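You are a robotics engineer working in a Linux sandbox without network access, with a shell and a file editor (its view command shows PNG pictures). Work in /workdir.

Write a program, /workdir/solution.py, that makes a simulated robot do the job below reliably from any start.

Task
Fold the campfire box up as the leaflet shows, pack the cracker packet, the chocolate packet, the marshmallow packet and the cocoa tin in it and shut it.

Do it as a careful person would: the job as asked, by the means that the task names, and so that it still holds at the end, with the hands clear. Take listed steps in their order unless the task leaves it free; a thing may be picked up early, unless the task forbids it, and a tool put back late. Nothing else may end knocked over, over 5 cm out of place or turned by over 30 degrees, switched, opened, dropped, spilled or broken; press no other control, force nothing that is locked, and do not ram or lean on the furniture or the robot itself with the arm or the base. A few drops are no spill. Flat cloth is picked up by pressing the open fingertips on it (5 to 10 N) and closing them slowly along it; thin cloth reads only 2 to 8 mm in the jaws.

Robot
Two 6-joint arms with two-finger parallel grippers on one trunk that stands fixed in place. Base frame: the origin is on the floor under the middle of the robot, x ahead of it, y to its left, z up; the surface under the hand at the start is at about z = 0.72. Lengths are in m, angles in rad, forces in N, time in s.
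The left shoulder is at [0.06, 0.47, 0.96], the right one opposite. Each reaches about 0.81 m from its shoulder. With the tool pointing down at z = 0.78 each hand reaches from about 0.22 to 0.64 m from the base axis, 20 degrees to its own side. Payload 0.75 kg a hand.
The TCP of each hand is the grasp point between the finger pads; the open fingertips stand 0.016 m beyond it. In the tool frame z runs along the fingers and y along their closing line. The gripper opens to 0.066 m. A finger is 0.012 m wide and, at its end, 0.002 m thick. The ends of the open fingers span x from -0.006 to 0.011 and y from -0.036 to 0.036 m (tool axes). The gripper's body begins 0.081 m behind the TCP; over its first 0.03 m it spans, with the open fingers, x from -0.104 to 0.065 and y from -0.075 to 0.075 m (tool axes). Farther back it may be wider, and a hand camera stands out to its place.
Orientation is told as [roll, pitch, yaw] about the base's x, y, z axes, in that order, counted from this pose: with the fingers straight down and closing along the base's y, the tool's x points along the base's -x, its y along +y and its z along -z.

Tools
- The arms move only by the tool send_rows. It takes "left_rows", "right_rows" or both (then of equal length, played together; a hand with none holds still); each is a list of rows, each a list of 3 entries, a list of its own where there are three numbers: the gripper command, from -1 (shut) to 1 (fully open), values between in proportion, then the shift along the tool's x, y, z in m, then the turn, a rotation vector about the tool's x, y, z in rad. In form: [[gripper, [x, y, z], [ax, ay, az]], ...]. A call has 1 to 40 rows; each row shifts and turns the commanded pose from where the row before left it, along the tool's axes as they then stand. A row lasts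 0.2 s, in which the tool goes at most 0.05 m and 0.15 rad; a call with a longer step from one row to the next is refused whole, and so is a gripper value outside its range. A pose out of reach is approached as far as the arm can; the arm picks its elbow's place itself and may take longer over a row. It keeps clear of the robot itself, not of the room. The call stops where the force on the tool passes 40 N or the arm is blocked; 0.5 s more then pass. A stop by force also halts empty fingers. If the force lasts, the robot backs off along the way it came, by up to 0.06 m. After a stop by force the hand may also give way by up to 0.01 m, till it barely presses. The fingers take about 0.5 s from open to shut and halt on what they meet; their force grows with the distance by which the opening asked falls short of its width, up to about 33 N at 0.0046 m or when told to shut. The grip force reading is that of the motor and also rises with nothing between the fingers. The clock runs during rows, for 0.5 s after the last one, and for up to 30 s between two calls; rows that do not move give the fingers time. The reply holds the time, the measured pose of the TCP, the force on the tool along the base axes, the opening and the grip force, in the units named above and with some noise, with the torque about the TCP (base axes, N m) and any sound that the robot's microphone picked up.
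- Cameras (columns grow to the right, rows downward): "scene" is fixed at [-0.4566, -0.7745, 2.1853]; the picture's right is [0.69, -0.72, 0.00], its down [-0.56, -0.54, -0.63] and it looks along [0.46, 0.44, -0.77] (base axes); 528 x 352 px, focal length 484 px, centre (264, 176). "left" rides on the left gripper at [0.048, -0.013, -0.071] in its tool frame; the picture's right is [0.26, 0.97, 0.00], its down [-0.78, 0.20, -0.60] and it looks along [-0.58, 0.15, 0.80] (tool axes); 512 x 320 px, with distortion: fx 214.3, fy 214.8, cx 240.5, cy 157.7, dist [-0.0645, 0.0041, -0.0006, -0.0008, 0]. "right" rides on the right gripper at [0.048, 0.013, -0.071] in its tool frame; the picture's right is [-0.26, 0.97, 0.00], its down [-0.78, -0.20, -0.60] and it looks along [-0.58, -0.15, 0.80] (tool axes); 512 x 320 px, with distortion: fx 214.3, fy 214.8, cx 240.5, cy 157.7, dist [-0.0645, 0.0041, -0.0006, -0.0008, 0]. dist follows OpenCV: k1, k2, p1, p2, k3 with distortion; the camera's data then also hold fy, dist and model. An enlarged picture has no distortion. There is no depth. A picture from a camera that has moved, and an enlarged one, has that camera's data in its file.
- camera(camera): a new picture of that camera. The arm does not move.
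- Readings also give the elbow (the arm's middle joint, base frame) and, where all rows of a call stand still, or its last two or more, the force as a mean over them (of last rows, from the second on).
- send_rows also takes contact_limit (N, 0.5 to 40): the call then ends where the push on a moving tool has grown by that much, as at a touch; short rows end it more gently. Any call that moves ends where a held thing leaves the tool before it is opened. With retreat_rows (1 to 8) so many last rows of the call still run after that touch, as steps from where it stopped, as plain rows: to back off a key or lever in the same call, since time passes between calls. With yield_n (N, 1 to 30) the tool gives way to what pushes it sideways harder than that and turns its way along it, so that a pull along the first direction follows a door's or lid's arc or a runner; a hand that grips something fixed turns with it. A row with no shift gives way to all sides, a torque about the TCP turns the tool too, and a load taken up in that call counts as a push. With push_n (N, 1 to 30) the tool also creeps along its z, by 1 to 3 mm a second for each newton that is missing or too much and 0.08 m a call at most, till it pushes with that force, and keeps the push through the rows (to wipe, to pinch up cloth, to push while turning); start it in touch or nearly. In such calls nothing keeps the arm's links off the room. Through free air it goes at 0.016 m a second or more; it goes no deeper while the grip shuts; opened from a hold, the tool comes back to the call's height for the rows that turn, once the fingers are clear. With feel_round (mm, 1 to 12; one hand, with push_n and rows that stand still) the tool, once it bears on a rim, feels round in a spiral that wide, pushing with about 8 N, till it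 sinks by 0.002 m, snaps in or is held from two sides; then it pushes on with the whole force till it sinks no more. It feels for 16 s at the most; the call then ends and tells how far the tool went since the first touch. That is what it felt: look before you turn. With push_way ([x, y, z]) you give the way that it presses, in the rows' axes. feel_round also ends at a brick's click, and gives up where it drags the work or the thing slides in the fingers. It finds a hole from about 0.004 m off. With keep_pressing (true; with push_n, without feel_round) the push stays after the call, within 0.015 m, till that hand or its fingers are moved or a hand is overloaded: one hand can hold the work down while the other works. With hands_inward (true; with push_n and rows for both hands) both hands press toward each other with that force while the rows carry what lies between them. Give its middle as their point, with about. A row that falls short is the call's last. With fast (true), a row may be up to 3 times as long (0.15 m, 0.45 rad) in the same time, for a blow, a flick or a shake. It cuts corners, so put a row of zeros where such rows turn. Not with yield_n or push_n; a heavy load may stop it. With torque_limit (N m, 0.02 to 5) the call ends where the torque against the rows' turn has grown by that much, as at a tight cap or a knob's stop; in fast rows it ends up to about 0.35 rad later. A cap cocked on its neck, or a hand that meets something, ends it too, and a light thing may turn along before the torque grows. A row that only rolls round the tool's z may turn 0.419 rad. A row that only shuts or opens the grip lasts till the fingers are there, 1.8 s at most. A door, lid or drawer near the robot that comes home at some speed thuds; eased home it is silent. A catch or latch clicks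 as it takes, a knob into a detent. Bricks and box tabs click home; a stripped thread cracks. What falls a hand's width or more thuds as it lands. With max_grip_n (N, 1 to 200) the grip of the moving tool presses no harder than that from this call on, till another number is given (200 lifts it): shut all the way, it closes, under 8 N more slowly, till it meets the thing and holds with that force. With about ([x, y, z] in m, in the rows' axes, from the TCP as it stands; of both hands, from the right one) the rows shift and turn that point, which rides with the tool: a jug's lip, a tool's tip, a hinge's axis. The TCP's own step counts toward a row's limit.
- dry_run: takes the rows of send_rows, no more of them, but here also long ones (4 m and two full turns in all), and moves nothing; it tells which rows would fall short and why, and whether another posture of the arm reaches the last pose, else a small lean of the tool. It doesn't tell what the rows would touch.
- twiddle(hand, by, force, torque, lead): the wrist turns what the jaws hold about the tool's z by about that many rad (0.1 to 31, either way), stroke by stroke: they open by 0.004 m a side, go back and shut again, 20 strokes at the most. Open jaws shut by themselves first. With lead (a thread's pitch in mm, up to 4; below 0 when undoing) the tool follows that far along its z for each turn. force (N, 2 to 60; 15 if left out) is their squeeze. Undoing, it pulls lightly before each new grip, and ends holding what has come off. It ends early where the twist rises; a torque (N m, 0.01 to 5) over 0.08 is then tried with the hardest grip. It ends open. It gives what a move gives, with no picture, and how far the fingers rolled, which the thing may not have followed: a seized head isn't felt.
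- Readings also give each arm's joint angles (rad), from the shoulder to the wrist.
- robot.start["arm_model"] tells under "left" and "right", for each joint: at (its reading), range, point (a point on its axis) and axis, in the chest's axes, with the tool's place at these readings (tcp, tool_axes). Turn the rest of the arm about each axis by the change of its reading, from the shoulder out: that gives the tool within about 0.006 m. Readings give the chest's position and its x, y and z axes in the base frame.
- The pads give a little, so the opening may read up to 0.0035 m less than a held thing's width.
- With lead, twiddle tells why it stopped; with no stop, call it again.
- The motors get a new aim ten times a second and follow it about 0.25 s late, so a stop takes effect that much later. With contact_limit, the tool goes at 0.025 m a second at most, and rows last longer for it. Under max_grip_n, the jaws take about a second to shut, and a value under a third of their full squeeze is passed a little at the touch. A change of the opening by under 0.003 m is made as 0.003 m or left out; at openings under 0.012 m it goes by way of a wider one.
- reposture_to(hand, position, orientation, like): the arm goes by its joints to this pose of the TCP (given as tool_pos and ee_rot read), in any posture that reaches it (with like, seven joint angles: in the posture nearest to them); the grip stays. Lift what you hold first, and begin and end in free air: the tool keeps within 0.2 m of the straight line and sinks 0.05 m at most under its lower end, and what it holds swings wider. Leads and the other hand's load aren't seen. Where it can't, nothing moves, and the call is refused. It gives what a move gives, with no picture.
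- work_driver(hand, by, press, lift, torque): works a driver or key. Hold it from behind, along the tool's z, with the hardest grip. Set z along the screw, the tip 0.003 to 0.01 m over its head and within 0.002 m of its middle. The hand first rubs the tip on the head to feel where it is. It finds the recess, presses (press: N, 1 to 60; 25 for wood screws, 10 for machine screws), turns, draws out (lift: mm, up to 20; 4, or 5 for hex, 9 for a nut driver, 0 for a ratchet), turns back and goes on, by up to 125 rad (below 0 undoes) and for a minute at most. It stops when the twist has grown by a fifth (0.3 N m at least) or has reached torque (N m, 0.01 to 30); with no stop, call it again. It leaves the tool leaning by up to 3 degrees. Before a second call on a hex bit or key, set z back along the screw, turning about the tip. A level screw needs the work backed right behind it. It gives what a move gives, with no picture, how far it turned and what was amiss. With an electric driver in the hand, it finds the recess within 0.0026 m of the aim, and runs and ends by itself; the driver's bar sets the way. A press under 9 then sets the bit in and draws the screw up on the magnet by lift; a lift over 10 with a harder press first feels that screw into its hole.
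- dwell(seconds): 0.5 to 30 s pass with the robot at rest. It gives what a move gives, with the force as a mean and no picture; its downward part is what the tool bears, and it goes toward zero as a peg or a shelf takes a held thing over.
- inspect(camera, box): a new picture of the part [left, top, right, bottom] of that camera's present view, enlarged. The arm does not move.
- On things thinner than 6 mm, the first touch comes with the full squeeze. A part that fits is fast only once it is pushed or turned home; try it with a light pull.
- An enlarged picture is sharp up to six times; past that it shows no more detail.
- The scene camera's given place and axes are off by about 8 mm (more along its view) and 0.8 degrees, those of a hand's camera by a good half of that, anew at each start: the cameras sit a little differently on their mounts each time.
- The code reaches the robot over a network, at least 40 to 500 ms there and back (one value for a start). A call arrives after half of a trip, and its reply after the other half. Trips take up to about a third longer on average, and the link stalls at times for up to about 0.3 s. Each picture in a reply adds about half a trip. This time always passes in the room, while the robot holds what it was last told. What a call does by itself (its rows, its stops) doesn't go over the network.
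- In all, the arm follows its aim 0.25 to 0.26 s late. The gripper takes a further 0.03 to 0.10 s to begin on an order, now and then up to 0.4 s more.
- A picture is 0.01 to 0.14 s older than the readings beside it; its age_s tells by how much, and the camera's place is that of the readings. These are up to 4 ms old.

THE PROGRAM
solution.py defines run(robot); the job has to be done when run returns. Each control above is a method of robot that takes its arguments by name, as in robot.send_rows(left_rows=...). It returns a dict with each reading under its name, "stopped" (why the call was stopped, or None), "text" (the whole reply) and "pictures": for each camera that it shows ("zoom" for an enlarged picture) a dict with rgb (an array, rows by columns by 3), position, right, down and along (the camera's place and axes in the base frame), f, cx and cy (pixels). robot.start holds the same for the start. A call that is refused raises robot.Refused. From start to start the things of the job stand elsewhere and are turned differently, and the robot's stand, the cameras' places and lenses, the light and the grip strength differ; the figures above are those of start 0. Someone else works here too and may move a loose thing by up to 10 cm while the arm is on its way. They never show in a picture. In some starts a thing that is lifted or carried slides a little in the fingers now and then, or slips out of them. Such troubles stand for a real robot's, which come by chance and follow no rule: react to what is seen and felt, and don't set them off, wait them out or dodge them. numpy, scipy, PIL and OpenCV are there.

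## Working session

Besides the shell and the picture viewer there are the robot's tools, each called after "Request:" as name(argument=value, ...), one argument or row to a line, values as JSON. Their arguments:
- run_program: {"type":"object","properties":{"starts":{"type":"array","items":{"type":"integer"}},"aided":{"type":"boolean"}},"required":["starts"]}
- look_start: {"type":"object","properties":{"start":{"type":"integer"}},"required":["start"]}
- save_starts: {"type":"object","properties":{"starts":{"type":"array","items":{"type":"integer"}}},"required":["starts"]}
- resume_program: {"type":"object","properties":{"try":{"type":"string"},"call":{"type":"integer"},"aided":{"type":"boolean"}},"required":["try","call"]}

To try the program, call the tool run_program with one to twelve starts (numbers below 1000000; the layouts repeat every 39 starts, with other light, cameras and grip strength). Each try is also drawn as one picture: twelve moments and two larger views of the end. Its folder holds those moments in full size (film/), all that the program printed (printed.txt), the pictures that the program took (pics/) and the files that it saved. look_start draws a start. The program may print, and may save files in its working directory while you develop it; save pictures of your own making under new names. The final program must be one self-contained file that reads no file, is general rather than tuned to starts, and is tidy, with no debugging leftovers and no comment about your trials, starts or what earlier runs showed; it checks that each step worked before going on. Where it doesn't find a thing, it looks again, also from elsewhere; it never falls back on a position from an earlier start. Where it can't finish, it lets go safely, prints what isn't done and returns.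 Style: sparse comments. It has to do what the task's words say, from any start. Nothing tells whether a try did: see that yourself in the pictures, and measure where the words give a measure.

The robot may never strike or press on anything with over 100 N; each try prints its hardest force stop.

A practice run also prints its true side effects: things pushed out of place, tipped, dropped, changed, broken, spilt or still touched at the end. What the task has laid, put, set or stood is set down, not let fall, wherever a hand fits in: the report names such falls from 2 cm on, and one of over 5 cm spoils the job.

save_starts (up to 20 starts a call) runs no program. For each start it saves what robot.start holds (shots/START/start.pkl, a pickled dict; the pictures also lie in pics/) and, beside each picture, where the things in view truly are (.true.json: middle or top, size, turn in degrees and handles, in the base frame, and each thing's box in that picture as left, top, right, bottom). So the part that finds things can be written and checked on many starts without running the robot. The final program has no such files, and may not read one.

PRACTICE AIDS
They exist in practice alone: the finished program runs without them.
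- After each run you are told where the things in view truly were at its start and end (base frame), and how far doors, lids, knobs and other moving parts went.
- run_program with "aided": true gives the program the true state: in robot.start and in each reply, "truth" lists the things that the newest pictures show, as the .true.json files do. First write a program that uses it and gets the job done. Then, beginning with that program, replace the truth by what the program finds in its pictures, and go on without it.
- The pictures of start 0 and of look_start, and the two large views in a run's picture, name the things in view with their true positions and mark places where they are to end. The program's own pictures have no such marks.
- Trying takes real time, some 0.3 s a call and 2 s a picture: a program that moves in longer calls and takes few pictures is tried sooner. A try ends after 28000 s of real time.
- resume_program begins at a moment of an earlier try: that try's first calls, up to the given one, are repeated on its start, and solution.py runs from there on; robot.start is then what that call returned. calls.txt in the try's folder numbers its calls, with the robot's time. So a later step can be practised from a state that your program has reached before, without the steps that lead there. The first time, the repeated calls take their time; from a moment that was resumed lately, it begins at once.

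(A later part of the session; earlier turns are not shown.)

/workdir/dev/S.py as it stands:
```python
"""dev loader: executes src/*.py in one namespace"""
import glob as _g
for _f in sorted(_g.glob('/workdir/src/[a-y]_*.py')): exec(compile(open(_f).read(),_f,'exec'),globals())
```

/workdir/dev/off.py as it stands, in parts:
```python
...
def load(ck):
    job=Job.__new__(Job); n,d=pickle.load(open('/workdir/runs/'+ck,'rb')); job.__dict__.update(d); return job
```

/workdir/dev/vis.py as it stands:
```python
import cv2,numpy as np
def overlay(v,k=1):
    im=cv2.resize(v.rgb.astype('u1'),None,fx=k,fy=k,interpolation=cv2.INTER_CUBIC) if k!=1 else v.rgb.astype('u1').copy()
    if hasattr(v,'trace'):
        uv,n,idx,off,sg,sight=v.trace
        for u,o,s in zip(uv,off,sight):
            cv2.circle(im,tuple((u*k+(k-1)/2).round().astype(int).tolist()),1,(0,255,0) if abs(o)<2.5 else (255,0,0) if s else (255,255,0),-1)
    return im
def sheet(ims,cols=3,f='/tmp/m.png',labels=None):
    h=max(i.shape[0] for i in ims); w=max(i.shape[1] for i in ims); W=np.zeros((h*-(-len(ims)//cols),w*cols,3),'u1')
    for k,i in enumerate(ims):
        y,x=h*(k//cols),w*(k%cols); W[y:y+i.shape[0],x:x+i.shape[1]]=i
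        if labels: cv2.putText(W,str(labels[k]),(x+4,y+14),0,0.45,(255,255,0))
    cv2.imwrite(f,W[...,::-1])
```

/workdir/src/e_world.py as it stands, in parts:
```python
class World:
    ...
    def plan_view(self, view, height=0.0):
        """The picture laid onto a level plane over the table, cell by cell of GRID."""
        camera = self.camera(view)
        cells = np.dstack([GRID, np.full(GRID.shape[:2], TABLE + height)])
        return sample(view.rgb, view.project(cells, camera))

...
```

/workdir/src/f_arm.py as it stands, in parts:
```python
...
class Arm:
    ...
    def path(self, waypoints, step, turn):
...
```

Request:
run_program(
  starts=[0,3,4,8,17,22,26,33],
  aided=true,
)

```text
start 0: the program ran to its end; ended at 191 s after 107 calls; force stops 0; side effects: none; picture: runs/073_start0/film.png
truly, at the start (base frame, m): campfire box middle [0.374, -0.06, 0.721], turned -22.0 degrees; cracker packet middle [0.483, -0.377, 0.734], turned 34.0 degrees; campfire box inside top [0.375, -0.058, 0.723], turned -22.0 degrees; chocolate packet middle [0.359, -0.451, 0.729], turned -42.0 degrees; marshmallow packet middle [0.601, 0.402, 0.734], turned -150.0 degrees; cocoa tin middle [0.334, 0.291, 0.734], turned 168.0 degrees; campfire box front wall middle [0.333, -0.164, 0.721], turned to -0.0 degrees (shut 90.0, open 0.0); campfire box wall top middle [0.322, -0.19, 0.721], turned to -0.0 degrees (shut 90.0, open 0.0); campfire box inner wall middle [0.312, -0.216, 0.721], turned to -0.0 degrees (shut 90.0, open 0.0); campfire box right front ear middle [0.44, -0.208, 0.721], turned to -0.0 degrees (shut 90.0, open 0.0); campfire box left back ear middle [0.308, 0.087, 0.721], turned to 0.0 degrees (shut 90.0, open 0.0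); campfire box back wall middle [0.416, 0.044, 0.721], turned to -0.0 degrees (shut 90.0, open 0.0); campfire box right side middle [0.483, -0.104, 0.721], turned to 0.0 degrees (shut 90.0, open 0.0); campfire box left side middle [0.266, -0.016, 0.721], turned to 0.0 degrees (shut 90.0, open 0.0); campfire box left lid wing middle [0.359, 0.185, 0.721], turned to 0.0 degrees (shut 90.0, open 0.0); campfire box left front ear middle [0.224, -0.121, 0.721], turned to -0.0 degrees (shut 90.0, open 0.0)
truly, at the end (base frame, m): campfire box middle [0.374, -0.06, 0.721], turned -22.0 degrees; cracker packet middle [0.495, -0.459, 0.734], turned 0.0 degrees; campfire box inside top [0.375, -0.058, 0.723], turned -22.0 degrees; chocolate packet middle [0.361, -0.459, 0.729], turned 1.0 degrees; marshmallow packet middle [0.421, 0.46, 0.734], turned 179.0 degrees; cocoa tin middle [0.499, 0.462, 0.734], turned 168.0 degrees; campfire box lid flap middle [0.494, 0.237, 0.721], turned to 0.0 degrees (shut 90.0, open 0.0); campfire box left lid wing middle [0.359, 0.185, 0.721], turned to 0.0 degrees (shut 90.0, open 0.0); campfire box lid middle [0.456, 0.142, 0.721], turned to 0.0 degrees (shut 90.0, open 0.0); campfire box right lid wing middle [0.556, 0.106, 0.721], turned to 0.0 degrees (shut 90.0, open 0.0); campfire box right front ear middle [0.44, -0.208, 0.721], turned to -0.0 degrees (shut 90.0, open 0.0); campfire box left back ear middle [0.308, 0.087, 0.721], turned to 0.0 degrees (shut 90.0, open 0.0); campfire box back wall middle [0.416, 0.044, 0.721], turned to -0.0 degrees (shut 90.0, open 0.0); campfire box inner wall middle [0.312, -0.216, 0.721], turned to -0.0 degrees (shut 90.0, open 0.0)
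truly, parts that move: campfire box front wall turns from 90 (shut) to 0 (open) degrees: -0 at the start, -0 to -0 on the way, -0 at the end; campfire box wall top turns from 90 (shut) to 0 (open) degrees: -0 at the start, -0 to -0 on the way, -0 at the end; campfire box inner wall turns from 90 (shut) to 0 (open) degrees: -0 at the start, -0 to -0 on the way, -0 at the end; campfire box right front ear turns from 90 (shut) to 0 (open) degrees: -0 at the start, -0 to -0 on the way, -0 at the end; campfire box left back ear turns from 90 (shut) to 0 (open) degrees: 0 at the start, 0 to 0 on the way, 0 at the end; campfire box back wall turns from 90 (shut) to 0 (open) degrees: -0 at the start, -0 to -0 on the way, -0 at the end; campfire box right side turns from 90 (shut) to 0 (open) degrees: 0 at the start, 0 to 0 on the way, 0 at the end; campfire box left side turns from 90 (shut) to 0 (open) degrees: 0 at the start, 0 to 0 on the way, 0 at the end

start 3: the program ran to its end; ended at 161 s after 92 calls; force stops 0; side effects: none; picture: runs/073_start3/film.png
truly, at the start (base frame, m): campfire box middle [0.453, 0.069, 0.721], turned 154.0 degrees; cracker packet middle [0.234, -0.292, 0.734], turned 89.0 degrees; campfire box inside top [0.452, 0.067, 0.723], turned 154.0 degrees; chocolate packet middle [0.342, -0.414, 0.729], turned 1.0 degrees; marshmallow packet middle [0.417, 0.332, 0.734], turned -82.0 degrees; cocoa tin middle [0.271, 0.315, 0.734], turned -137.0 degrees; campfire box lid middle [0.359, -0.128, 0.721], turned to 0.0 degrees (shut 90.0, open 0.0); campfire box left lid wing middle [0.454, -0.177, 0.721], turned to 0.0 degrees (shut 90.0, open 0.0); campfire box lid flap middle [0.315, -0.22, 0.721], turned to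 0.0 degrees (shut 90.0, open 0.0); campfire box back wall middle [0.405, -0.032, 0.721], turned to -0.0 degrees (shut 90.0, open 0.0); campfire box right lid wing middle [0.262, -0.085, 0.721], turned to 0.0 degrees (shut 90.0, open 0.0); campfire box left back ear middle [0.51, -0.082, 0.721], turned to 0.0 degrees (shut 90.0, open 0.0); campfire box right front ear middle [0.396, 0.22, 0.721], turned to -0.0 degrees (shut 90.0, open 0.0); campfire box inner wall middle [0.526, 0.22, 0.721], turned to -0.0 degrees (shut 90.0, open 0.0); campfire box wall top middle [0.514, 0.195, 0.721], turned to -0.0 degrees (shut 90.0, open 0.0); campfire box right back ear middle [0.3, 0.018, 0.721], turned to 0.0 degrees (shut 90.0, open 0.0)
truly, at the end (base frame, m): campfire box middle [0.453, 0.069, 0.721], turned 154.0 degrees; cracker packet middle [0.234, -0.292, 0.734], turned 89.0 degrees; campfire box inside top [0.452, 0.067, 0.723], turned 154.0 degrees; chocolate packet middle [0.419, -0.458, 0.729], turned 0.0 degrees; marshmallow packet middle [0.413, 0.459, 0.734], turned 0.0 degrees; cocoa tin middle [0.502, 0.458, 0.734], turned -138.0 degrees; campfire box inner wall middle [0.526, 0.22, 0.721], turned to -0.0 degrees (shut 90.0, open 0.0); campfire box right front ear middle [0.396, 0.22, 0.721], turned to -0.0 degrees (shut 90.0, open 0.0); campfire box wall top middle [0.514, 0.195, 0.721], turned to -0.0 degrees (shut 90.0, open 0.0); campfire box front wall middle [0.501, 0.17, 0.721], turned to -0.0 degrees (shut 90.0, open 0.0); campfire box left front ear middle [0.607, 0.12, 0.721], turned to -0.0 degrees (shut 90.0, open 0.0); campfire box right side middle [0.348, 0.119, 0.721], turned to 0.0 degrees (shut 90.0, open 0.0); campfire box lid flap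 middle [0.315, -0.22, 0.721], turned to 0.0 degrees (shut 90.0, open 0.0)
truly, parts that move: campfire box lid turns from 90 (shut) to 0 (open) degrees: 0 at the start, 0 to 0 on the way, 0 at the end; campfire box left lid wing turns from 90 (shut) to 0 (open) degrees: 0 at the start, 0 to 0 on the way, 0 at the end; campfire box lid flap turns from 90 (shut) to 0 (open) degrees: 0 at the start, 0 to 0 on the way, 0 at the end; campfire box back wall turns from 90 (shut) to 0 (open) degrees: -0 at the start, -0 to -0 on the way, -0 at the end; campfire box right lid wing turns from 90 (shut) to 0 (open) degrees: 0 at the start, 0 to 0 on the way, 0 at the end; campfire box left back ear turns from 90 (shut) to 0 (open) degrees: 0 at the start, 0 to 0 on the way, 0 at the end; campfire box right front ear turns from 90 (shut) to 0 (open) degrees: -0 at the start, -0 to -0 on the way, -0 at the end; campfire box inner wall turns from 90 (shut) to 0 (open) degrees: -0 at the start, -0 to -0 on the way, -0 at the end

start 4: the program ran to its end; ended at 193 s after 107 calls; force stops 0; side effects: none; picture: runs/073_start4/film.png
truly, at the start (base frame, m): campfire box middle [0.396, -0.025, 0.721], turned 34.0 degrees; cracker packet middle [0.367, -0.263, 0.734], turned 38.0 degrees; campfire box inside top [0.395, -0.024, 0.723], turned 34.0 degrees; chocolate packet middle [0.543, -0.365, 0.729], turned -56.0 degrees; marshmallow packet middle [0.511, 0.453, 0.734], turned -20.0 degrees; cocoa tin middle [0.454, 0.54, 0.734], turned 96.0 degrees; campfire box left side middle [0.299, -0.09, 0.721], turned to 0.0 degrees (shut 90.0, open 0.0); campfire box right lid wing middle [0.362, 0.218, 0.721], turned to 0.0 degrees (shut 90.0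, open 0.0); campfire box left front ear middle [0.361, -0.184, 0.721], turned to -0.0 degrees (shut 90.0, open 0.0); campfire box lid middle [0.275, 0.157, 0.721], turned to -0.0 degrees (shut 90.0, open 0.0); campfire box right back ear middle [0.432, 0.132, 0.721], turned to 0.0 degrees (shut 90.0, open 0.0); campfire box front wall middle [0.458, -0.119, 0.721], turned to -0.0 degrees (shut 90.0, open 0.0); campfire box left back ear middle [0.237, 0.003, 0.721], turned to 0.0 degrees (shut 90.0, open 0.0); campfire box wall top middle [0.473, -0.142, 0.721], turned to -0.0 degrees (shut 90.0, open 0.0); campfire box lid flap middle [0.219, 0.242, 0.721], turned to 0.0 degrees (shut 90.0, open 0.0); campfire box back wall middle [0.334, 0.068, 0.721], turned to -0.0 degrees (shut 90.0, open 0.0)
truly, at the end (base frame, m): campfire box middle [0.396, -0.025, 0.721], turned 34.0 degrees; cracker packet middle [0.418, -0.461, 0.734], turned -1.0 degrees; campfire box inside top [0.395, -0.024, 0.723], turned 34.0 degrees; chocolate packet middle [0.555, -0.464, 0.729], turned 0.0 degrees; marshmallow packet middle [0.419, 0.459, 0.734], turned 0.0 degrees; cocoa tin middle [0.5, 0.459, 0.734], turned 97.0 degrees; campfire box right lid wing middle [0.362, 0.218, 0.721], turned to 0.0 degrees (shut 90.0, open 0.0); campfire box right back ear middle [0.432, 0.132, 0.721], turned to 0.0 degrees (shut 90.0, open 0.0); campfire box lid flap middle [0.219, 0.242, 0.721], turned to 0.0 degrees (shut 90.0, open 0.0); long log middle [0.344, -0.89, 0.729], turned 0.0 degrees; campfire box lid middle [0.275, 0.157, 0.721], turned to -0.0 degrees (shut 90.0, open 0.0); long log middle [0.344, -0.941, 0.729], turned 0.0 degrees; campfire box right side middle [0.493, 0.039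, 0.721], turned to -0.0 degrees (shut 90.0, open 0.0); campfire box back wall middle [0.334, 0.068, 0.721], turned to -0.0 degrees (shut 90.0, open 0.0); short log middle [0.525, -0.89, 0.729], turned 0.0 degrees
truly, parts that move: campfire box left side turns from 90 (shut) to 0 (open) degrees: 0 at the start, 0 to 0 on the way, 0 at the end; campfire box right lid wing turns from 90 (shut) to 0 (open) degrees: 0 at the start, 0 to 0 on the way, 0 at the end; campfire box left front ear turns from 90 (shut) to 0 (open) degrees: -0 at the start, -0 to -0 on the way, -0 at the end; campfire box lid turns from 90 (shut) to 0 (open) degrees: -0 at the start, -0 to -0 on the way, -0 at the end; campfire box right back ear turns from 90 (shut) to 0 (open) degrees: 0 at the start, 0 to 0 on the way, 0 at the end; campfire box front wall turns from 90 (shut) to 0 (open) degrees: -0 at the start, -0 to -0 on the way, -0 at the end; campfire box left back ear turns from 90 (shut) to 0 (open) degrees: 0 at the start, 0 to 0 on the way, 0 at the end; campfire box wall top turns from 90 (shut) to 0 (open) degrees: -0 at the start, -0 to -0 on the way, -0 at the end

start 8: the program ran to its end; ended at 158 s after 81 calls; force stops 0; side effects: none; picture: runs/073_start8/film.png
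truly, at the start (base frame, m): campfire box middle [0.393, -0.123, 0.721], turned 13.0 degrees; cracker packet middle [0.719, -0.278, 0.734], turned 130.0 degrees; campfire box inside top [0.393, -0.122, 0.723], turned 13.0 degrees; chocolate packet middle [0.38, -0.412, 0.729], turned 127.0 degrees; marshmallow packet middle [0.505, 0.335, 0.734], turned 131.0 degrees; cocoa tin middle [0.321, 0.338, 0.734], turned 108.0 degrees; campfire box lid middle [0.344, 0.089, 0.721], turned to 0.0 degrees (shut 90.0, open 0.0); campfire box back wall middle [0.368, -0.015, 0.721], turned to -0.0 degrees (shut 90.0, open 0.0); campfire box left lid wing middle [0.239, 0.068, 0.721], turned to 0.0 degrees (shut 90.0, open 0.0); campfire box lid flap middle [0.321, 0.189, 0.721], turned to 0.0 degrees (shut 90.0, open 0.0); campfire box right lid wing middle [0.447, 0.116, 0.721], turned to 0.0 degrees (shut 90.0, open 0.0); campfire box left back ear middle [0.254, -0.041, 0.721], turned to 0.0 degrees (shut 90.0, open 0.0); campfire box left side middle [0.279, -0.15, 0.721], turned to 0.0 degrees (shut 90.0, open 0.0); campfire box right back ear middle [0.481, 0.011, 0.721], turned to 0.0 degrees (shut 90.0, open 0.0); campfire box left front ear middle [0.305, -0.259, 0.721], turned to -0.0 degrees (shut 90.0, open 0.0); campfire box front wall middle [0.418, -0.232, 0.721], turned to -0.0 degrees (shut 90.0, open 0.0)
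truly, at the end (base frame, m): campfire box middle [0.393, -0.123, 0.721], turned 13.0 degrees; cracker packet middle [0.719, -0.278, 0.734], turned 130.0 degrees; campfire box inside top [0.393, -0.122, 0.723], turned 13.0 degrees; chocolate packet middle [0.315, -0.483, 0.729], turned 125.0 degrees; marshmallow packet middle [0.418, 0.46, 0.734], turned -180.0 degrees; cocoa tin middle [0.499, 0.462, 0.734], turned 108.0 degrees; campfire box lid flap middle [0.321, 0.189, 0.721], turned to 0.0 degrees (shut 90.0, open 0.0); campfire box right lid wing middle [0.447, 0.116, 0.721], turned to 0.0 degrees (shut 90.0, open 0.0); campfire box left front ear middle [0.305, -0.259, 0.721], turned to -0.0 degrees (shut 90.0, open 0.0); campfire box inner wall middle [0.431, -0.287, 0.721], turned to -0.0 degrees (shut 90.0, open 0.0); campfire box wall top middle [0.424, -0.26, 0.721], turned to -0.0 degrees (shut 90.0, open 0.0); campfire box lid middle [0.344, 0.089, 0.721], turned to 0.0 degrees (shut 90.0, open 0.0); campfire box front wall middle [0.418, -0.232, 0.721], turned to -0.0 degrees (shut 90.0, open 0.0)
truly, parts that move: campfire box lid turns from 90 (shut) to 0 (open) degrees: 0 at the start, 0 to 0 on the way, 0 at the end; campfire box back wall turns from 90 (shut) to 0 (open) degrees: -0 at the start, -0 to -0 on the way, -0 at the end; campfire box left lid wing turns from 90 (shut) to 0 (open) degrees: 0 at the start, 0 to 0 on the way, 0 at the end; campfire box lid flap turns from 90 (shut) to 0 (open) degrees: 0 at the start, 0 to 0 on the way, 0 at the end; campfire box right lid wing turns from 90 (shut) to 0 (open) degrees: 0 at the start, 0 to 0 on the way, 0 at the end; campfire box left back ear turns from 90 (shut) to 0 (open) degrees: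 0 at the start, 0 to 0 on the way, 0 at the end; campfire box left side turns from 90 (shut) to 0 (open) degrees: 0 at the start, 0 to 0 on the way, 0 at the end; campfire box right back ear turns from 90 (shut) to 0 (open) degrees: 0 at the start, 0 to 0 on the way, 0 at the end

start 17: the program ran to its end; ended at 201 s after 107 calls; force stops 0; side effects: none; picture: runs/073_start17/film.png
truly, at the start (base frame, m): campfire box middle [0.449, -0.212, 0.721], turned 2.0 degrees; cracker packet middle [0.315, -0.426, 0.734], turned -164.0 degrees; campfire box inside top [0.449, -0.21, 0.723], turned 2.0 degrees; chocolate packet middle [0.459, -0.536, 0.729], turned 66.0 degrees; marshmallow packet middle [0.367, 0.191, 0.734], turned 79.0 degrees; cocoa tin middle [0.273, 0.277, 0.734], turned -155.0 degrees; campfire box left front ear middle [0.336, -0.328, 0.721], turned to -0.0 degrees (shut 90.0, open 0.0); campfire box inner wall middle [0.454, -0.38, 0.721], turned to -0.0 degrees (shut 90.0, open 0.0); campfire box wall top middle [0.453, -0.352, 0.721], turned to -0.0 degrees (shut 90.0, open 0.0); campfire box front wall middle [0.452, -0.324, 0.721], turned to -0.0 degrees (shut 90.0, open 0.0); campfire box left side middle [0.332, -0.215, 0.721], turned to 0.0 degrees (shut 90.0, open 0.0); campfire box right front ear middle [0.569, -0.321, 0.721], turned to -0.0 degrees (shut 90.0, open 0.0); campfire box left lid wing middle [0.336, 0.006, 0.721], turned to 0.0 degrees (shut 90.0, open 0.0); campfire box right side middle [0.566, -0.209, 0.721], turned to 0.0 degrees (shut 90.0, open 0.0); campfire box left back ear middle [0.329, -0.104, 0.721], turned to 0.0 degrees (shut 90.0, open 0.0); campfire box lid middle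 [0.443, 0.006, 0.721], turned to 0.0 degrees (shut 90.0, open 0.0)
truly, at the end (base frame, m): campfire box middle [0.449, -0.212, 0.721], turned 2.0 degrees; cracker packet middle [0.358, -0.456, 0.734], turned 180.0 degrees; campfire box inside top [0.449, -0.21, 0.723], turned 2.0 degrees; chocolate packet middle [0.501, -0.454, 0.729], turned 0.0 degrees; marshmallow packet middle [0.413, 0.466, 0.734], turned 0.0 degrees; cocoa tin middle [0.498, 0.466, 0.734], turned -155.0 degrees; campfire box inner wall middle [0.454, -0.38, 0.721], turned to -0.0 degrees (shut 90.0, open 0.0); campfire box left front ear middle [0.336, -0.328, 0.721], turned to -0.0 degrees (shut 90.0, open 0.0); campfire box wall top middle [0.453, -0.352, 0.721], turned to -0.0 degrees (shut 90.0, open 0.0); campfire box front wall middle [0.452, -0.324, 0.721], turned to -0.0 degrees (shut 90.0, open 0.0); campfire box lid flap middle [0.44, 0.108, 0.721], turned to 0.0 degrees (shut 90.0, open 0.0); campfire box left side middle [0.332, -0.215, 0.721], turned to 0.0 degrees (shut 90.0, open 0.0); campfire box right front ear middle [0.569, -0.321, 0.721], turned to -0.0 degrees (shut 90.0, open 0.0)
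truly, parts that move: campfire box left front ear turns from 90 (shut) to 0 (open) degrees: -0 at the start, -0 to -0 on the way, -0 at the end; campfire box inner wall turns from 90 (shut) to 0 (open) degrees: -0 at the start, -0 to -0 on the way, -0 at the end; campfire box wall top turns from 90 (shut) to 0 (open) degrees: -0 at the start, -0 to -0 on the way, -0 at the end; campfire box front wall turns from 90 (shut) to 0 (open) degrees: -0 at the start, -0 to -0 on the way, -0 at the end; campfire box left side turns from 90 (shut) to 0 (open) degrees: 0 at the start, 0 to 0 on the way, 0 at the end; campfire box right front ear turns from 90 (shut) to 0 (open) degrees: -0 at the start, -0 to -0 on the way, -0 at the end; campfire box left lid wing turns from 90 (shut) to 0 (open) degrees: 0 at the start, 0 to 0 on the way, 0 at the end; campfire box right side turns from 90 (shut) to 0 (open) degrees: 0 at the start, 0 to 0 on the way, 0 at the end

start 22: the program ran to its end; ended at 13 s after 7 calls; force stops 0; side effects: none; picture: runs/073_start22/film.png
truly, at the start (base frame, m): campfire box middle [0.448, -0.009, 0.721], turned -16.0 degrees; cracker packet middle [0.609, -0.299, 0.734], turned -127.0 degrees; campfire box inside top [0.448, -0.007, 0.723], turned -16.0 degrees; chocolate packet middle [0.373, -0.283, 0.729], turned 161.0 degrees; marshmallow packet middle [0.427, 0.408, 0.734], turned 63.0 degrees; cocoa tin middle [0.338, 0.205, 0.734], turned -164.0 degrees; campfire box left back ear middle [0.367, 0.131, 0.721], turned to 0.0 degrees (shut 90.0, open 0.0); campfire box left side middle [0.336, 0.024, 0.721], turned to 0.0 degrees (shut 90.0, open 0.0); campfire box left lid wing middle [0.408, 0.234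, 0.721], turned to 0.0 degrees (shut 90.0, open 0.0); campfire box back wall middle [0.479, 0.098, 0.721], turned to -0.0 degrees (shut 90.0, open 0.0); campfire box left front ear middle [0.304, -0.084, 0.721], turned to -0.0 degrees (shut 90.0, open 0.0); campfire box inner wall middle [0.4, -0.17, 0.721], turned to -0.0 degrees (shut 90.0, open 0.0); campfire box wall top middle [0.408, -0.143, 0.721], turned to -0.0 degrees (shut 90.0, open 0.0); campfire box lid middle [0.51, 0.2, 0.721], turned to 0.0 degrees (shut 90.0, open 0.0); campfire box front wall middle [0.416, -0.116, 0.721], turned to -0.0 degrees (shut 90.0, open 0.0); campfire box lid flap middle [0.538, 0.298, 0.721], turned to 0.0 degrees (shut 90.0, open 0.0)
truly, at the end (base frame, m): campfire box middle [0.448, -0.009, 0.721], turned -16.0 degrees; cracker packet middle [0.609, -0.299, 0.734], turned -127.0 degrees; campfire box inside top [0.448, -0.007, 0.723], turned -16.0 degrees; chocolate packet middle [0.373, -0.283, 0.729], turned 161.0 degrees; marshmallow packet middle [0.427, 0.408, 0.734], turned 63.0 degrees; cocoa tin middle [0.338, 0.205, 0.734], turned -164.0 degrees; campfire box left back ear middle [0.367, 0.131, 0.721], turned to 0.0 degrees (shut 90.0, open 0.0); campfire box left side middle [0.336, 0.024, 0.721], turned to 0.0 degrees (shut 90.0, open 0.0); campfire box left lid wing middle [0.408, 0.234, 0.721], turned to 0.0 degrees (shut 90.0, open 0.0); long log middle [0.294, -0.94, 0.729], turned 0.0 degrees; campfire box left front ear middle [0.304, -0.084, 0.721], turned to -0.0 degrees (shut 90.0, open 0.0)
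truly, parts that move: campfire box left back ear turns from 90 (shut) to 0 (open) degrees: 0 at the start, 0 to 0 on the way, 0 at the end; campfire box left side turns from 90 (shut) to 0 (open) degrees: 0 at the start, 0 to 0 on the way, 0 at the end; campfire box left lid wing turns from 90 (shut) to 0 (open) degrees: 0 at the start, 0 to 0 on the way, 0 at the end; campfire box back wall turns from 90 (shut) to 0 (open) degrees: -0 at the start, -0 to -0 on the way, -0 at the end; campfire box left front ear turns from 90 (shut) to 0 (open) degrees: -0 at the start, -0 to -0 on the way, -0 at the end; campfire box inner wall turns from 90 (shut) to 0 (open) degrees: -0 at the start, -0 to -0 on the way, -0 at the end; campfire box wall top turns from 90 (shut) to 0 (open) degrees: -0 at the start, -0 to -0 on the way, -0 at the end; campfire box lid turns from 90 (shut) to 0 (open) degrees: 0 at the start, 0 to 0 on the way, 0 at the end

start 26: the program ran to its end; ended at 200 s after 97 calls; force stops 0; side effects: none; picture: runs/073_start26/film.png
truly, at the start (base frame, m): campfire box middle [0.47, 0.027, 0.721], turned 0.0 degrees; cracker packet middle [0.597, -0.326, 0.734], turned 37.0 degrees; campfire box inside top [0.47, 0.028, 0.723], turned 0.0 degrees; chocolate packet middle [0.24, -0.205, 0.729], turned -84.0 degrees; marshmallow packet middle [0.556, 0.467, 0.734], turned 87.0 degrees; cocoa tin middle [0.257, 0.416, 0.734], turned -74.0 degrees; campfire box left front ear middle [0.354, -0.087, 0.721], turned to -0.0 degrees (shut 90.0, open 0.0); campfire box left side middle [0.353, 0.026, 0.721], turned to 0.0 degrees (shut 90.0, open 0.0); campfire box front wall middle [0.471, -0.085, 0.721], turned to -0.0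 degrees (shut 90.0, open 0.0); campfire box wall top middle [0.471, -0.114, 0.721], turned to -0.0 degrees (shut 90.0, open 0.0); campfire box inner wall middle [0.471, -0.141, 0.721], turned to -0.0 degrees (shut 90.0, open 0.0); campfire box left lid wing middle [0.362, 0.247, 0.721], turned to 0.0 degrees (shut 90.0, open 0.0); campfire box lid middle [0.468, 0.245, 0.721], turned to 0.0 degrees (shut 90.0, open 0.0); campfire box lid flap middle [0.468, 0.347, 0.721], turned to 0.0 degrees (shut 90.0, open 0.0); campfire box left back ear middle [0.353, 0.137, 0.721], turned to 0.0 degrees (shut 90.0, open 0.0); campfire box back wall middle [0.469, 0.138, 0.721], turned to -0.0 degrees (shut 90.0, open 0.0)
truly, at the end (base frame, m): campfire box middle [0.47, 0.027, 0.721], turned 0.0 degrees; cracker packet middle [0.416, -0.457, 0.747], turned 0.0 degrees; campfire box inside top [0.47, 0.028, 0.723], turned 0.0 degrees; chocolate packet middle [0.215, -0.251, 0.729], turned -85.0 degrees; marshmallow packet middle [0.413, 0.461, 0.734], turned 0.0 degrees; cocoa tin middle [0.501, 0.462, 0.734], turned -74.0 degrees; campfire box lid flap middle [0.468, 0.347, 0.721], turned to 0.0 degrees (shut 90.0, open 0.0); campfire box lid middle [0.468, 0.245, 0.721], turned to 0.0 degrees (shut 90.0, open 0.0); campfire box right lid wing middle [0.575, 0.249, 0.721], turned to 0.0 degrees (shut 90.0, open 0.0); campfire box left lid wing middle [0.362, 0.247, 0.721], turned to 0.0 degrees (shut 90.0, open 0.0); campfire box back wall middle [0.469, 0.138, 0.721], turned to -0.0 degrees (shut 90.0, open 0.0); campfire box right back ear middle [0.586, 0.139, 0.721], turned to 0.0 degrees (shut 90.0, open 0.0); campfire box left back ear middle [0.353, 0.137, 0.721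], turned to 0.0 degrees (shut 90.0, open 0.0); long log middle [0.294, -0.89, 0.729], turned 0.0 degrees; short log middle [0.475, -0.89, 0.729], turned 0.0 degrees; long log middle [0.294, -0.941, 0.729], turned 0.0 degrees
truly, parts that move: campfire box left front ear turns from 90 (shut) to 0 (open) degrees: -0 at the start, -0 to -0 on the way, -0 at the end; campfire box left side turns from 90 (shut) to 0 (open) degrees: 0 at the start, 0 to 0 on the way, 0 at the end; campfire box front wall turns from 90 (shut) to 0 (open) degrees: -0 at the start, -0 to -0 on the way, -0 at the end; campfire box wall top turns from 90 (shut) to 0 (open) degrees: -0 at the start, -0 to -0 on the way, -0 at the end; campfire box inner wall turns from 90 (shut) to 0 (open) degrees: -0 at the start, -0 to -0 on the way, -0 at the end; campfire box left lid wing turns from 90 (shut) to 0 (open) degrees: 0 at the start, 0 to 0 on the way, 0 at the end; campfire box lid turns from 90 (shut) to 0 (open) degrees: 0 at the start, 0 to 0 on the way, 0 at the end; campfire box lid flap turns from 90 (shut) to 0 (open) degrees: 0 at the start, 0 to 0 on the way, 0 at the end

start 33: the program ran to its end; ended at 219 s after 91 calls; force stops 0; side effects: none; picture: runs/073_start33/film.png
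truly, at the start (base frame, m): campfire box middle [0.43, -0.004, 0.721], turned 16.0 degrees; cracker packet middle [0.408, -0.322, 0.734], turned 132.0 degrees; campfire box inside top [0.429, -0.003, 0.723], turned 16.0 degrees; chocolate packet middle [0.609, -0.375, 0.729], turned 95.0 degrees; marshmallow packet middle [0.688, 0.311, 0.734], turned -101.0 degrees; cocoa tin middle [0.445, 0.445, 0.734], turned -163.0 degrees; campfire box lid middle [0.368, 0.205, 0.721], turned to 0.0 degrees (shut 90.0, open 0.0); campfire box back wall middle [0.398, 0.103, 0.721], turned to -0.0 degrees (shut 90.0, open 0.0); campfire box right lid wing middle [0.469, 0.238, 0.721], turned to 0.0 degrees (shut 90.0, open 0.0); campfire box left lid wing middle [0.265, 0.178, 0.721], turned to 0.0 degrees (shut 90.0, open 0.0); campfire box left front ear middle [0.35, -0.145, 0.721], turned to -0.0 degrees (shut 90.0, open 0.0); campfire box lid flap middle [0.339, 0.303, 0.721], turned to 0.0 degrees (shut 90.0, open 0.0); campfire box right back ear middle [0.51, 0.135, 0.721], turned to 0.0 degrees (shut 90.0, open 0.0); campfire box left back ear middle [0.287, 0.069, 0.721], turned to 0.0 degrees (shut 90.0, open 0.0); campfire box left side middle [0.318, -0.037, 0.721], turned to 0.0 degrees (shut 90.0, open 0.0); campfire box front wall middle [0.461, -0.112, 0.721], turned to -0.0 degrees (shut 90.0, open 0.0)
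truly, at the end (base frame, m): campfire box middle [0.43, -0.004, 0.721], turned 16.0 degrees; cracker packet middle [0.417, -0.461, 0.734], turned -180.0 degrees; campfire box inside top [0.429, -0.003, 0.723], turned 16.0 degrees; chocolate packet middle [0.608, -0.375, 0.729], turned 95.0 degrees; marshmallow packet middle [0.688, 0.311, 0.734], turned -101.0 degrees; cocoa tin middle [0.42, 0.457, 0.734], turned -164.0 degrees; campfire box lid flap middle [0.339, 0.303, 0.721], turned to 0.0 degrees (shut 90.0, open 0.0); campfire box right lid wing middle [0.469, 0.238, 0.721], turned to 0.0 degrees (shut 90.0, open 0.0); campfire box lid middle [0.368, 0.205, 0.721], turned to 0.0 degrees (shut 90.0, open 0.0); campfire box right back ear middle [0.51, 0.135, 0.721], turned to 0.0 degrees (shut 90.0, open 0.0); campfire box back wall middle [0.398, 0.103, 0.721], turned to -0.0 degrees (shut 90.0, open 0.0); campfire box left front ear middle [0.35, -0.145, 0.721], turned to -0.0 degrees (shut 90.0, open 0.0); campfire box left side middle [0.318, -0.037, 0.721], turned to 0.0 degrees (shut 90.0, open 0.0); campfire box right side middle [0.542, 0.029, 0.721], turned to 0.0 degrees (shut 90.0, open 0.0)
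truly, parts that move: campfire box lid turns from 90 (shut) to 0 (open) degrees: 0 at the start, 0 to 0 on the way, 0 at the end; campfire box back wall turns from 90 (shut) to 0 (open) degrees: -0 at the start, -0 to -0 on the way, -0 at the end; campfire box right lid wing turns from 90 (shut) to 0 (open) degrees: 0 at the start, 0 to 0 on the way, 0 at the end; campfire box left lid wing turns from 90 (shut) to 0 (open) degrees: 0 at the start, 0 to 0 on the way, 0 at the end; campfire box left front ear turns from 90 (shut) to 0 (open) degrees: -0 at the start, -0 to -0 on the way, -0 at the end; campfire box lid flap turns from 90 (shut) to 0 (open) degrees: 0 at the start, 0 to 0 on the way, 0 at the end; campfire box right back ear turns from 90 (shut) to 0 (open) degrees: 0 at the start, 0 to 0 on the way, 0 at the end; campfire box left back ear turns from 90 (shut) to 0 (open) degrees: 0 at the start, 0 to 0 on the way, 0 at the end
```

```bash
cd /workdir/runs; for d in 073*; do echo "== $d"; grep -E "NOTE|BAD|ERR|Error|Failed|File|grip" $d/out.txt | cut -c1-130; done
```

```text
== 073_start0
NOTE cracker packet right tilt 0 [ 0.02 -0.08 -0.59] 0.2s
NOTE moved [0. 0.]
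#52 grip o52.5 S6 Fz2  b[-4 -0 -0]  
#59 grip o59.7 S0 Fz0  b[-4 -0 -0]  
NOTE put err [-5.  1.] 0.0 0
NOTE chocolate packet right tilt 0 [ 0.   -0.01  0.73] 0.2s
NOTE moved [0. 0.]
#67 grip o39.6 S7 Fz3  b[-4 -0 -0]  
#74 grip o46.8 S0 Fz1  b[-4 -0 -0]  
NOTE put err [1. 1.] 1.0 0
NOTE marshmallow packet left tilt 0 [-0.18  0.06 -0.52] 0.2s
NOTE moved [0. 0.]
#83 grip o51.0 S7 Fz2  b[-4 -0 -0]  
#90 grip o58.2 S0 Fz2  b[-4 -0 -0]  
NOTE put err [1. 0.] 179.0 0
NOTE cocoa tin left tilt 0 [0.17 0.17 0.  ] 1.5s
NOTE moved [0. 0.]
#98 grip o44.1 S5 Fz3  b[-4 -0 -0]  
#105 grip o51.0 S0 Fz3  b[-4 -0 -0]  
NOTE put err [-1.  2.] 168.0 0
== 073_start17
NOTE cracker packet right tilt 0 [ 0.04 -0.03 -0.28] 0.1s
NOTE moved [0. 0.]
#52 grip o52.6 S6 Fz6  b[2 6 1]  
#59 grip o59.6 S0 Fz0  b[2 6 1]  
NOTE put err [-2.  4.] 180.0 0
NOTE chocolate packet right tilt 0 [ 0.04  0.08 -1.15] 0.3s
NOTE moved [0. 0.]
#67 grip o39.8 S6 Fz3  b[2 6 1]  
#74 grip o46.6 S0 Fz2  b[2 6 1]  
NOTE put err [1. 6.] 0.0 0
NOTE marshmallow packet left tilt 0 [ 0.05  0.27 -1.38] 0.3s
NOTE moved [0. 0.]
#83 grip o50.9 S7 Fz5  b[2 6 1]  
#90 grip o58.0 S0 Fz3  b[2 6 1]  
NOTE put err [-7.  6.] 0.0 0
NOTE cocoa tin left tilt 0 [0.23 0.18 0.  ] 1.4s
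NOTE moved [0. 0.]
#98 grip o44.3 S6 Fz1  b[2 6 1]  
#105 grip o51.3 S0 Fz3  b[2 6 1]  
NOTE put err [-2.  6.] -155.0 0
== 073_start22
  VIEW 7 scene BAD n187 0.71  |  b[448 -9 -16]
  File "/workdir/dev/H.py", line 82, in guard
  File "solution.py", line 6, in <lambda>
  File "solution.py", line 10, in job
  File "/workdir/src/j_job.py", line 9, in survey
    raise Failed('the blank is not in sight')
S.Failed: the blank is not in sight
== 073_start26
NOTE cracker packet right tilt 0 [-0.18 -0.13 -0.65] 0.2s
NOTE moved [0. 0.]
#52 grip o26.9 S6 Fz2  b[-4 5 -0]  
#59 grip o34.0 S0 Fz3  b[-4 5 -0]  
NOTE put err [-4.  3.] 0.0 90
NOTE chocolate packet right tilt 24 [ 0.32 -0.26 -1.68] 0.1s
NOTE moved [-0.025 -0.046]
NOTE marshmallow packet left tilt 0 [-0.14 -0.01 -1.52] 0.3s
NOTE moved [0. 0.]
#73 grip o51.0 S7 Fz5  b[-4 5 -0]  
#80 grip o58.0 S0 Fz2  b[-4 5 -0]  
NOTE put err [-7.  1.] 0.0 0
NOTE cocoa tin left tilt 10 [0.24 0.04 0.  ] 0.9s
NOTE moved [0. 0.]
#88 grip o44.1 S6 Fz3  b[-4 5 -0]  
#95 grip o51.2 S0 Fz2  b[-4 5 -0]  
NOTE put err [1. 2.] -74.0 0
== 073_start3
NOTE cracker packet no pose within reach
NOTE chocolate packet right tilt 0 [ 0.08 -0.05 -0.02] 0.3s
NOTE moved [0. 0.]
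#52 grip o39.8 S6 Fz3  b[5 5 -1]  
#59 grip o46.7 S0 Fz3  b[5 5 -1]  
NOTE put err [-1.  2.] 0.0 0
NOTE marshmallow packet left tilt 0 [0.   0.13 1.43] 0.3s
NOTE moved [0. 0.]
#68 grip o51.1 S6 Fz4  b[5 5 -1]  
#75 grip o58.2 S0 Fz-0  b[5 5 -1]  
NOTE put err [-7. -1.] 0.0 0
NOTE cocoa tin left tilt 0 [0.23 0.15 0.  ] 1.1s
NOTE moved [0. 0.]
#83 grip o44.4 S6 Fz4  b[5 5 -1]  
#90 grip o51.3 S0 Fz2  b[5 5 -1]  
NOTE put err [ 2. -2.] -138.0 0
== 073_start33
NOTE cracker packet right tilt 0 [ 0.01 -0.14  0.84] 0.3s
NOTE moved [0. 0.]
#52 grip o52.5 S5 Fz4  b[-1 1 -1]  
#59 grip o59.7 S0 Fz2  b[-1 1 -1]  
NOTE put err [-3. -1.] -180.0 0
NOTE chocolate packet right tilt 0 [-0.05 -0.09  1.48] 0.2s
NOTE moved [0. 0.]
#67 grip o39.8 S6 Fz2  b[-1 1 -1]  
#69 175 job r[66 -404 49] e[0.0 0.0 0.0] F[9 -1 1] o16  b[-1 1 -1] ERR stopped in row 4 (right hand): the held thing left the tool
#70 grip o23.5 S0 Fz0  b[-1 1 -1]  
NOTE put err [48. 85.] 95.0 0
NOTE marshmallow packet no pose within reach
NOTE cocoa tin left tilt 0 [-0.03  0.02  0.  ] 1.7s
NOTE moved [0. 0.]
#82 grip o44.0 S7 Fz3  b[-1 1 -1]  
#89 grip o51.0 S0 Fz3  b[-1 1 -1]  
NOTE put err [ 0. -3.] -164.0 0
== 073_start4
NOTE cracker packet right tilt 0 [ 0.05 -0.2  -0.66] 0.2s
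NOTE moved [0. 0.]
#52 grip o52.4 S6 Fz5  b[-3 2 0]  
#59 grip o59.4 S0 Fz3  b[-3 2 0]  
NOTE put err [-2. -1.] -1.0 0
NOTE chocolate packet right tilt 0 [ 0.02 -0.1   0.98] 0.3s
NOTE moved [0. 0.]
#67 grip o39.7 S7 Fz2  b[-3 2 0]  
#74 grip o46.7 S0 Fz0  b[-3 2 0]  
NOTE put err [-5. -4.] 0.0 0
NOTE marshmallow packet left tilt 0 [-0.09  0.01  0.35] 0.2s
NOTE moved [0. 0.]
#83 grip o50.9 S7 Fz3  b[-3 2 0]  
#90 grip o57.9 S0 Fz2  b[-3 2 0]  
NOTE put err [-1. -1.] 0.0 0
NOTE cocoa tin left tilt 0 [ 0.05 -0.08  0.  ] 1.9s
NOTE moved [0. 0.]
#98 grip o44.1 S7 Fz3  b[-3 2 0]  
#105 grip o51.1 S0 Fz2  b[-3 2 0]  
NOTE put err [ 0. -1.] 97.0 0
== 073_start8
NOTE cracker packet no pose within reach
NOTE chocolate packet right tilt 0 [ 0.04 -0.05  0.93] 0.2s
NOTE moved [-0.065 -0.071]
NOTE marshmallow packet left tilt 0 [-0.09  0.12  0.86] 0.3s
NOTE moved [0. 0.]
#57 grip o51.3 S6 Fz5  b[0 2 0]  
#64 grip o58.3 S0 Fz2  b[0 2 0]  
NOTE put err [-2.  0.] -180.0 0
NOTE cocoa tin left tilt 0 [0.18 0.12 0.  ] 1.5s
NOTE moved [0. 0.]
#72 grip o44.4 S5 Fz4  b[0 2 0]  
#79 grip o51.3 S0 Fz3  b[0 2 0]  
NOTE put err [-1.  2.] 108.0 0
```

```bash
cd /workdir; sed -n 1,60p runs/073_start26/out.txt | cut -c1-150 | grep -vE "travel" | head -40; cat > dev/dat.py <<'E'
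import sys,pickle,glob,copy; sys.path.insert(0,'/workdir/dev')
from S import *
from vis import *
def data(s,run='073'):
    D=pickle.load(open(f'/workdir/runs/{run}_start{s}/data.pkl','rb'))
    for d in D: d[1].rgb=d[1].rgb.astype('f4')
    return D
E
python3 - <<'E'
import sys; sys.path.insert(0,'/workdir/dev')
from dat import *
D=data(26); sel=[d for d in D if 'cracker' in d[0] or 'choc' in d[0]]
ims=[cv2.resize(overlay(d[1]),None,fx=.7,fy=.7) for d in sel]
ims.append(cv2.resize(cv2.imread(sorted(glob.glob('/workdir/runs/073_start22/ov/*'))[0])[...,::-1],(400,252)))
sheet(ims,3,labels=[d[0] for d in sel]+['22'])
E
```

```text
  VIEW 7 scene ok n270 1.00  |  b[5 6 -0]
  VIEW 8 scene ok n274 1.00  |  b[5 6 -0]
  VIEW 10 left ok n146 0.97  |  b[-1 10 -0]
  VIEW 12 left ok n83 0.91  |  b[-3 9 -0]
  VIEW 14 left ok n137 0.94  |  b[-4 8 -0]
  VIEW 16 left ok n82 0.83  |  b[-4 7 -0]
  VIEW 18 left ok n54 1.00  |  b[-4 8 -0]
  VIEW 21 right ok n144 0.99  |  b[-5 6 -0]
  VIEW 23 right ok n115 0.99  |  b[-5 6 -0]
  VIEW 25 right ok n65 0.98  |  b[-5 6 -0]
  VIEW 27 right ok n105 0.99  |  b[-4 5 -0]
  VIEW 29 right ok n122 1.00  |  b[-4 5 -0]
  VIEW 31 scene ok n273 0.99  |  b[-4 5 -0]
CHECKPOINT survey 31
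NOTE cracker packet right tilt 0 [-0.18 -0.13 -0.65] 0.2s
#49 121 job r[120 -345 40] e[-1.0 3.3 -2.0] F[1 0 3] o66  b[-4 5 -0]  
NOTE moved [0. 0.]
#51 123 job r[125 -353 18] e[3.2 -4.2 0.7] F[-0 -1 2] o66  b[-4 5 -0]  
#52 grip o26.9 S6 Fz2  b[-4 5 -0]  
#54 128 job r[123 -347 55] e[1.8 1.2 -2.2] F[5 1 -5] o27  b[-4 5 -0]  
#56 132 job r[-56 -481 56] e[0.3 0.3 -0.6] F[7 0 -5] o27  b[-4 5 -0]  
#58 134 job r[-57 -481 16] e[-0.8 0.4 -0.5] F[-1 0 2] o27  b[-4 5 -0]  
#59 grip o34.0 S0 Fz3  b[-4 5 -0]  
#60 136 withdraw r[-54 -481 64] e[1.4 -0.2 -1.6] F[0 -0 -6] o34  b[-4 5 -0]  
NOTE put err [-4.  3.] 0.0 90
NOTE chocolate packet right tilt 24 [ 0.32 -0.26 -1.68] 0.1s
#64 144 job r[-229 -234 30] e[-0.1 -1.3 0.4] F[-0 -0 3] o66  b[-4 5 -0]  
NOTE moved [-0.025 -0.046]
NOTE marshmallow packet left tilt 0 [-0.14 -0.01 -1.52] 0.3s
#70 164 job l[85 444 41] e[0.8 -0.2 -1.1] F[-0 -0 2] o66  b[-4 5 -0]  
NOTE moved [0. 0.]
#72 166 job l[84 445 16] e[-0.3 0.7 -1.4] F[-2 1 3] o66  b[-4 5 -0]  
```

View /tmp/m.png

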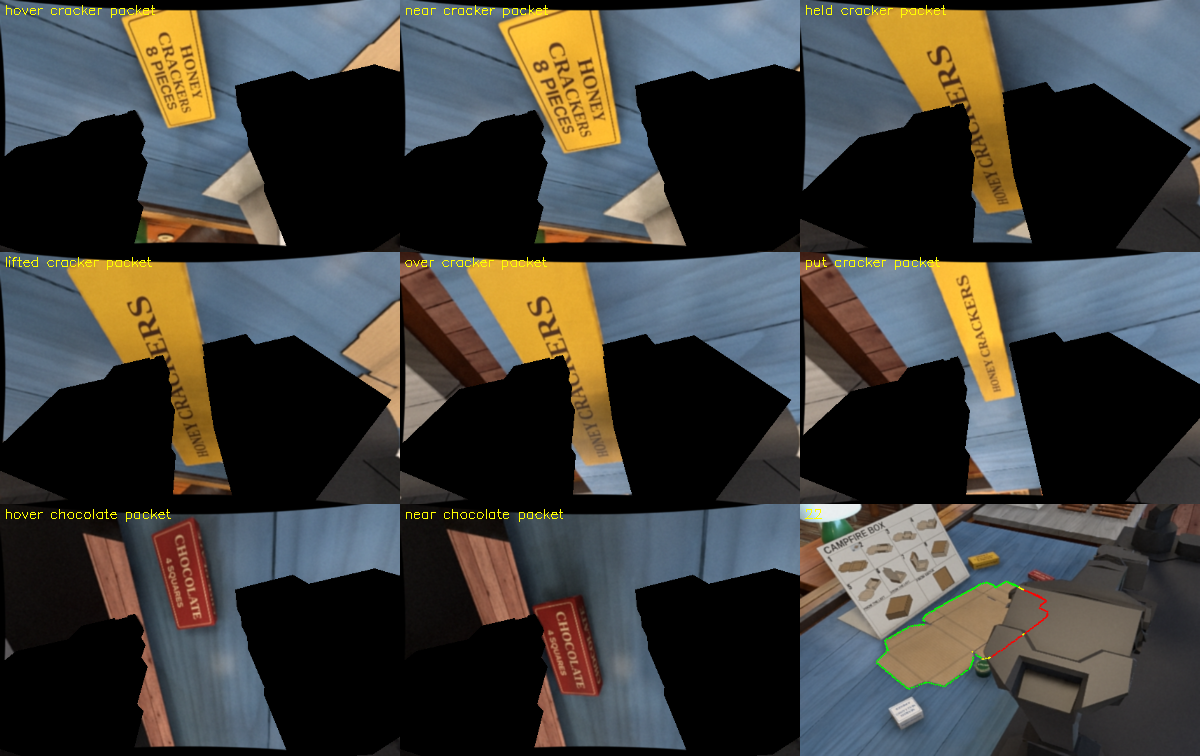

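```bash
cd /workdir; python3 - <<'E'
import sys; sys.path.insert(0,'/workdir/dev')
from dat import *
ims=[];lab=[]
for s in (3,8,33):
    for d in data(s):
        if d[0]=='lookout': ims.append(cv2.resize(overlay(d[1]),None,fx=.44,fy=.44,interpolation=cv2.INTER_AREA)); lab.append(s)
sheet(ims,6,labels=lab)
E
```

```text
(no output)
```

View /tmp/m.png

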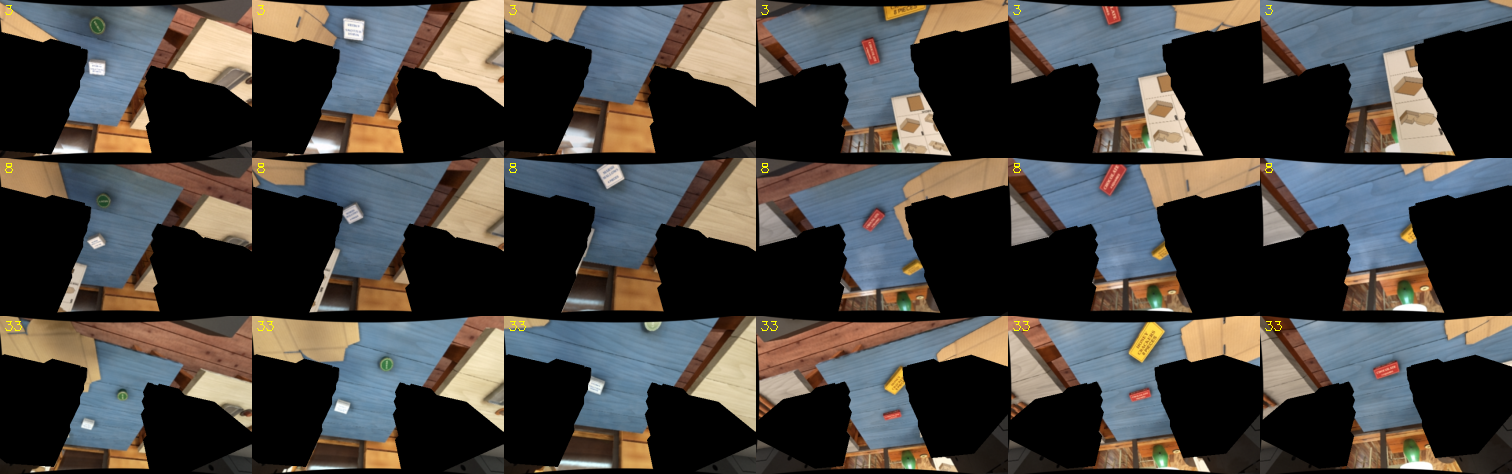

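```bash
cd /workdir; python3 - <<'E'
import sys; sys.path.insert(0,'/workdir/dev')
from dat import *
import S
S.GRID=np.mgrid[0.1:1.1:CELL, -0.8:0.8:CELL].transpose(1, 2, 0)
ims=[];lab=[]
for s in (0,3,4,8,17,26,33):
    D=[d for d in data(s) if d[0] in('lookout','scene')]
    P=np.array([d[2].plan_view(d[1]) for d in D])
    r,g,b=np.moveaxis(P+2,-1,0); blue=(b>1.1*r)&(b>50); seen=P.max(-1)>20
    m=(P[1:]*seen[1:,...,None]).sum(0)/np.maximum(1,seen[1:].sum(0))[...,None]
    ims+= [P[0][::-1,::-1].astype('u1'), m[::-1,::-1].astype('u1')]; lab+=[s,s]
sheet(ims,4,labels=lab)
E
```

```text
(no output)
```

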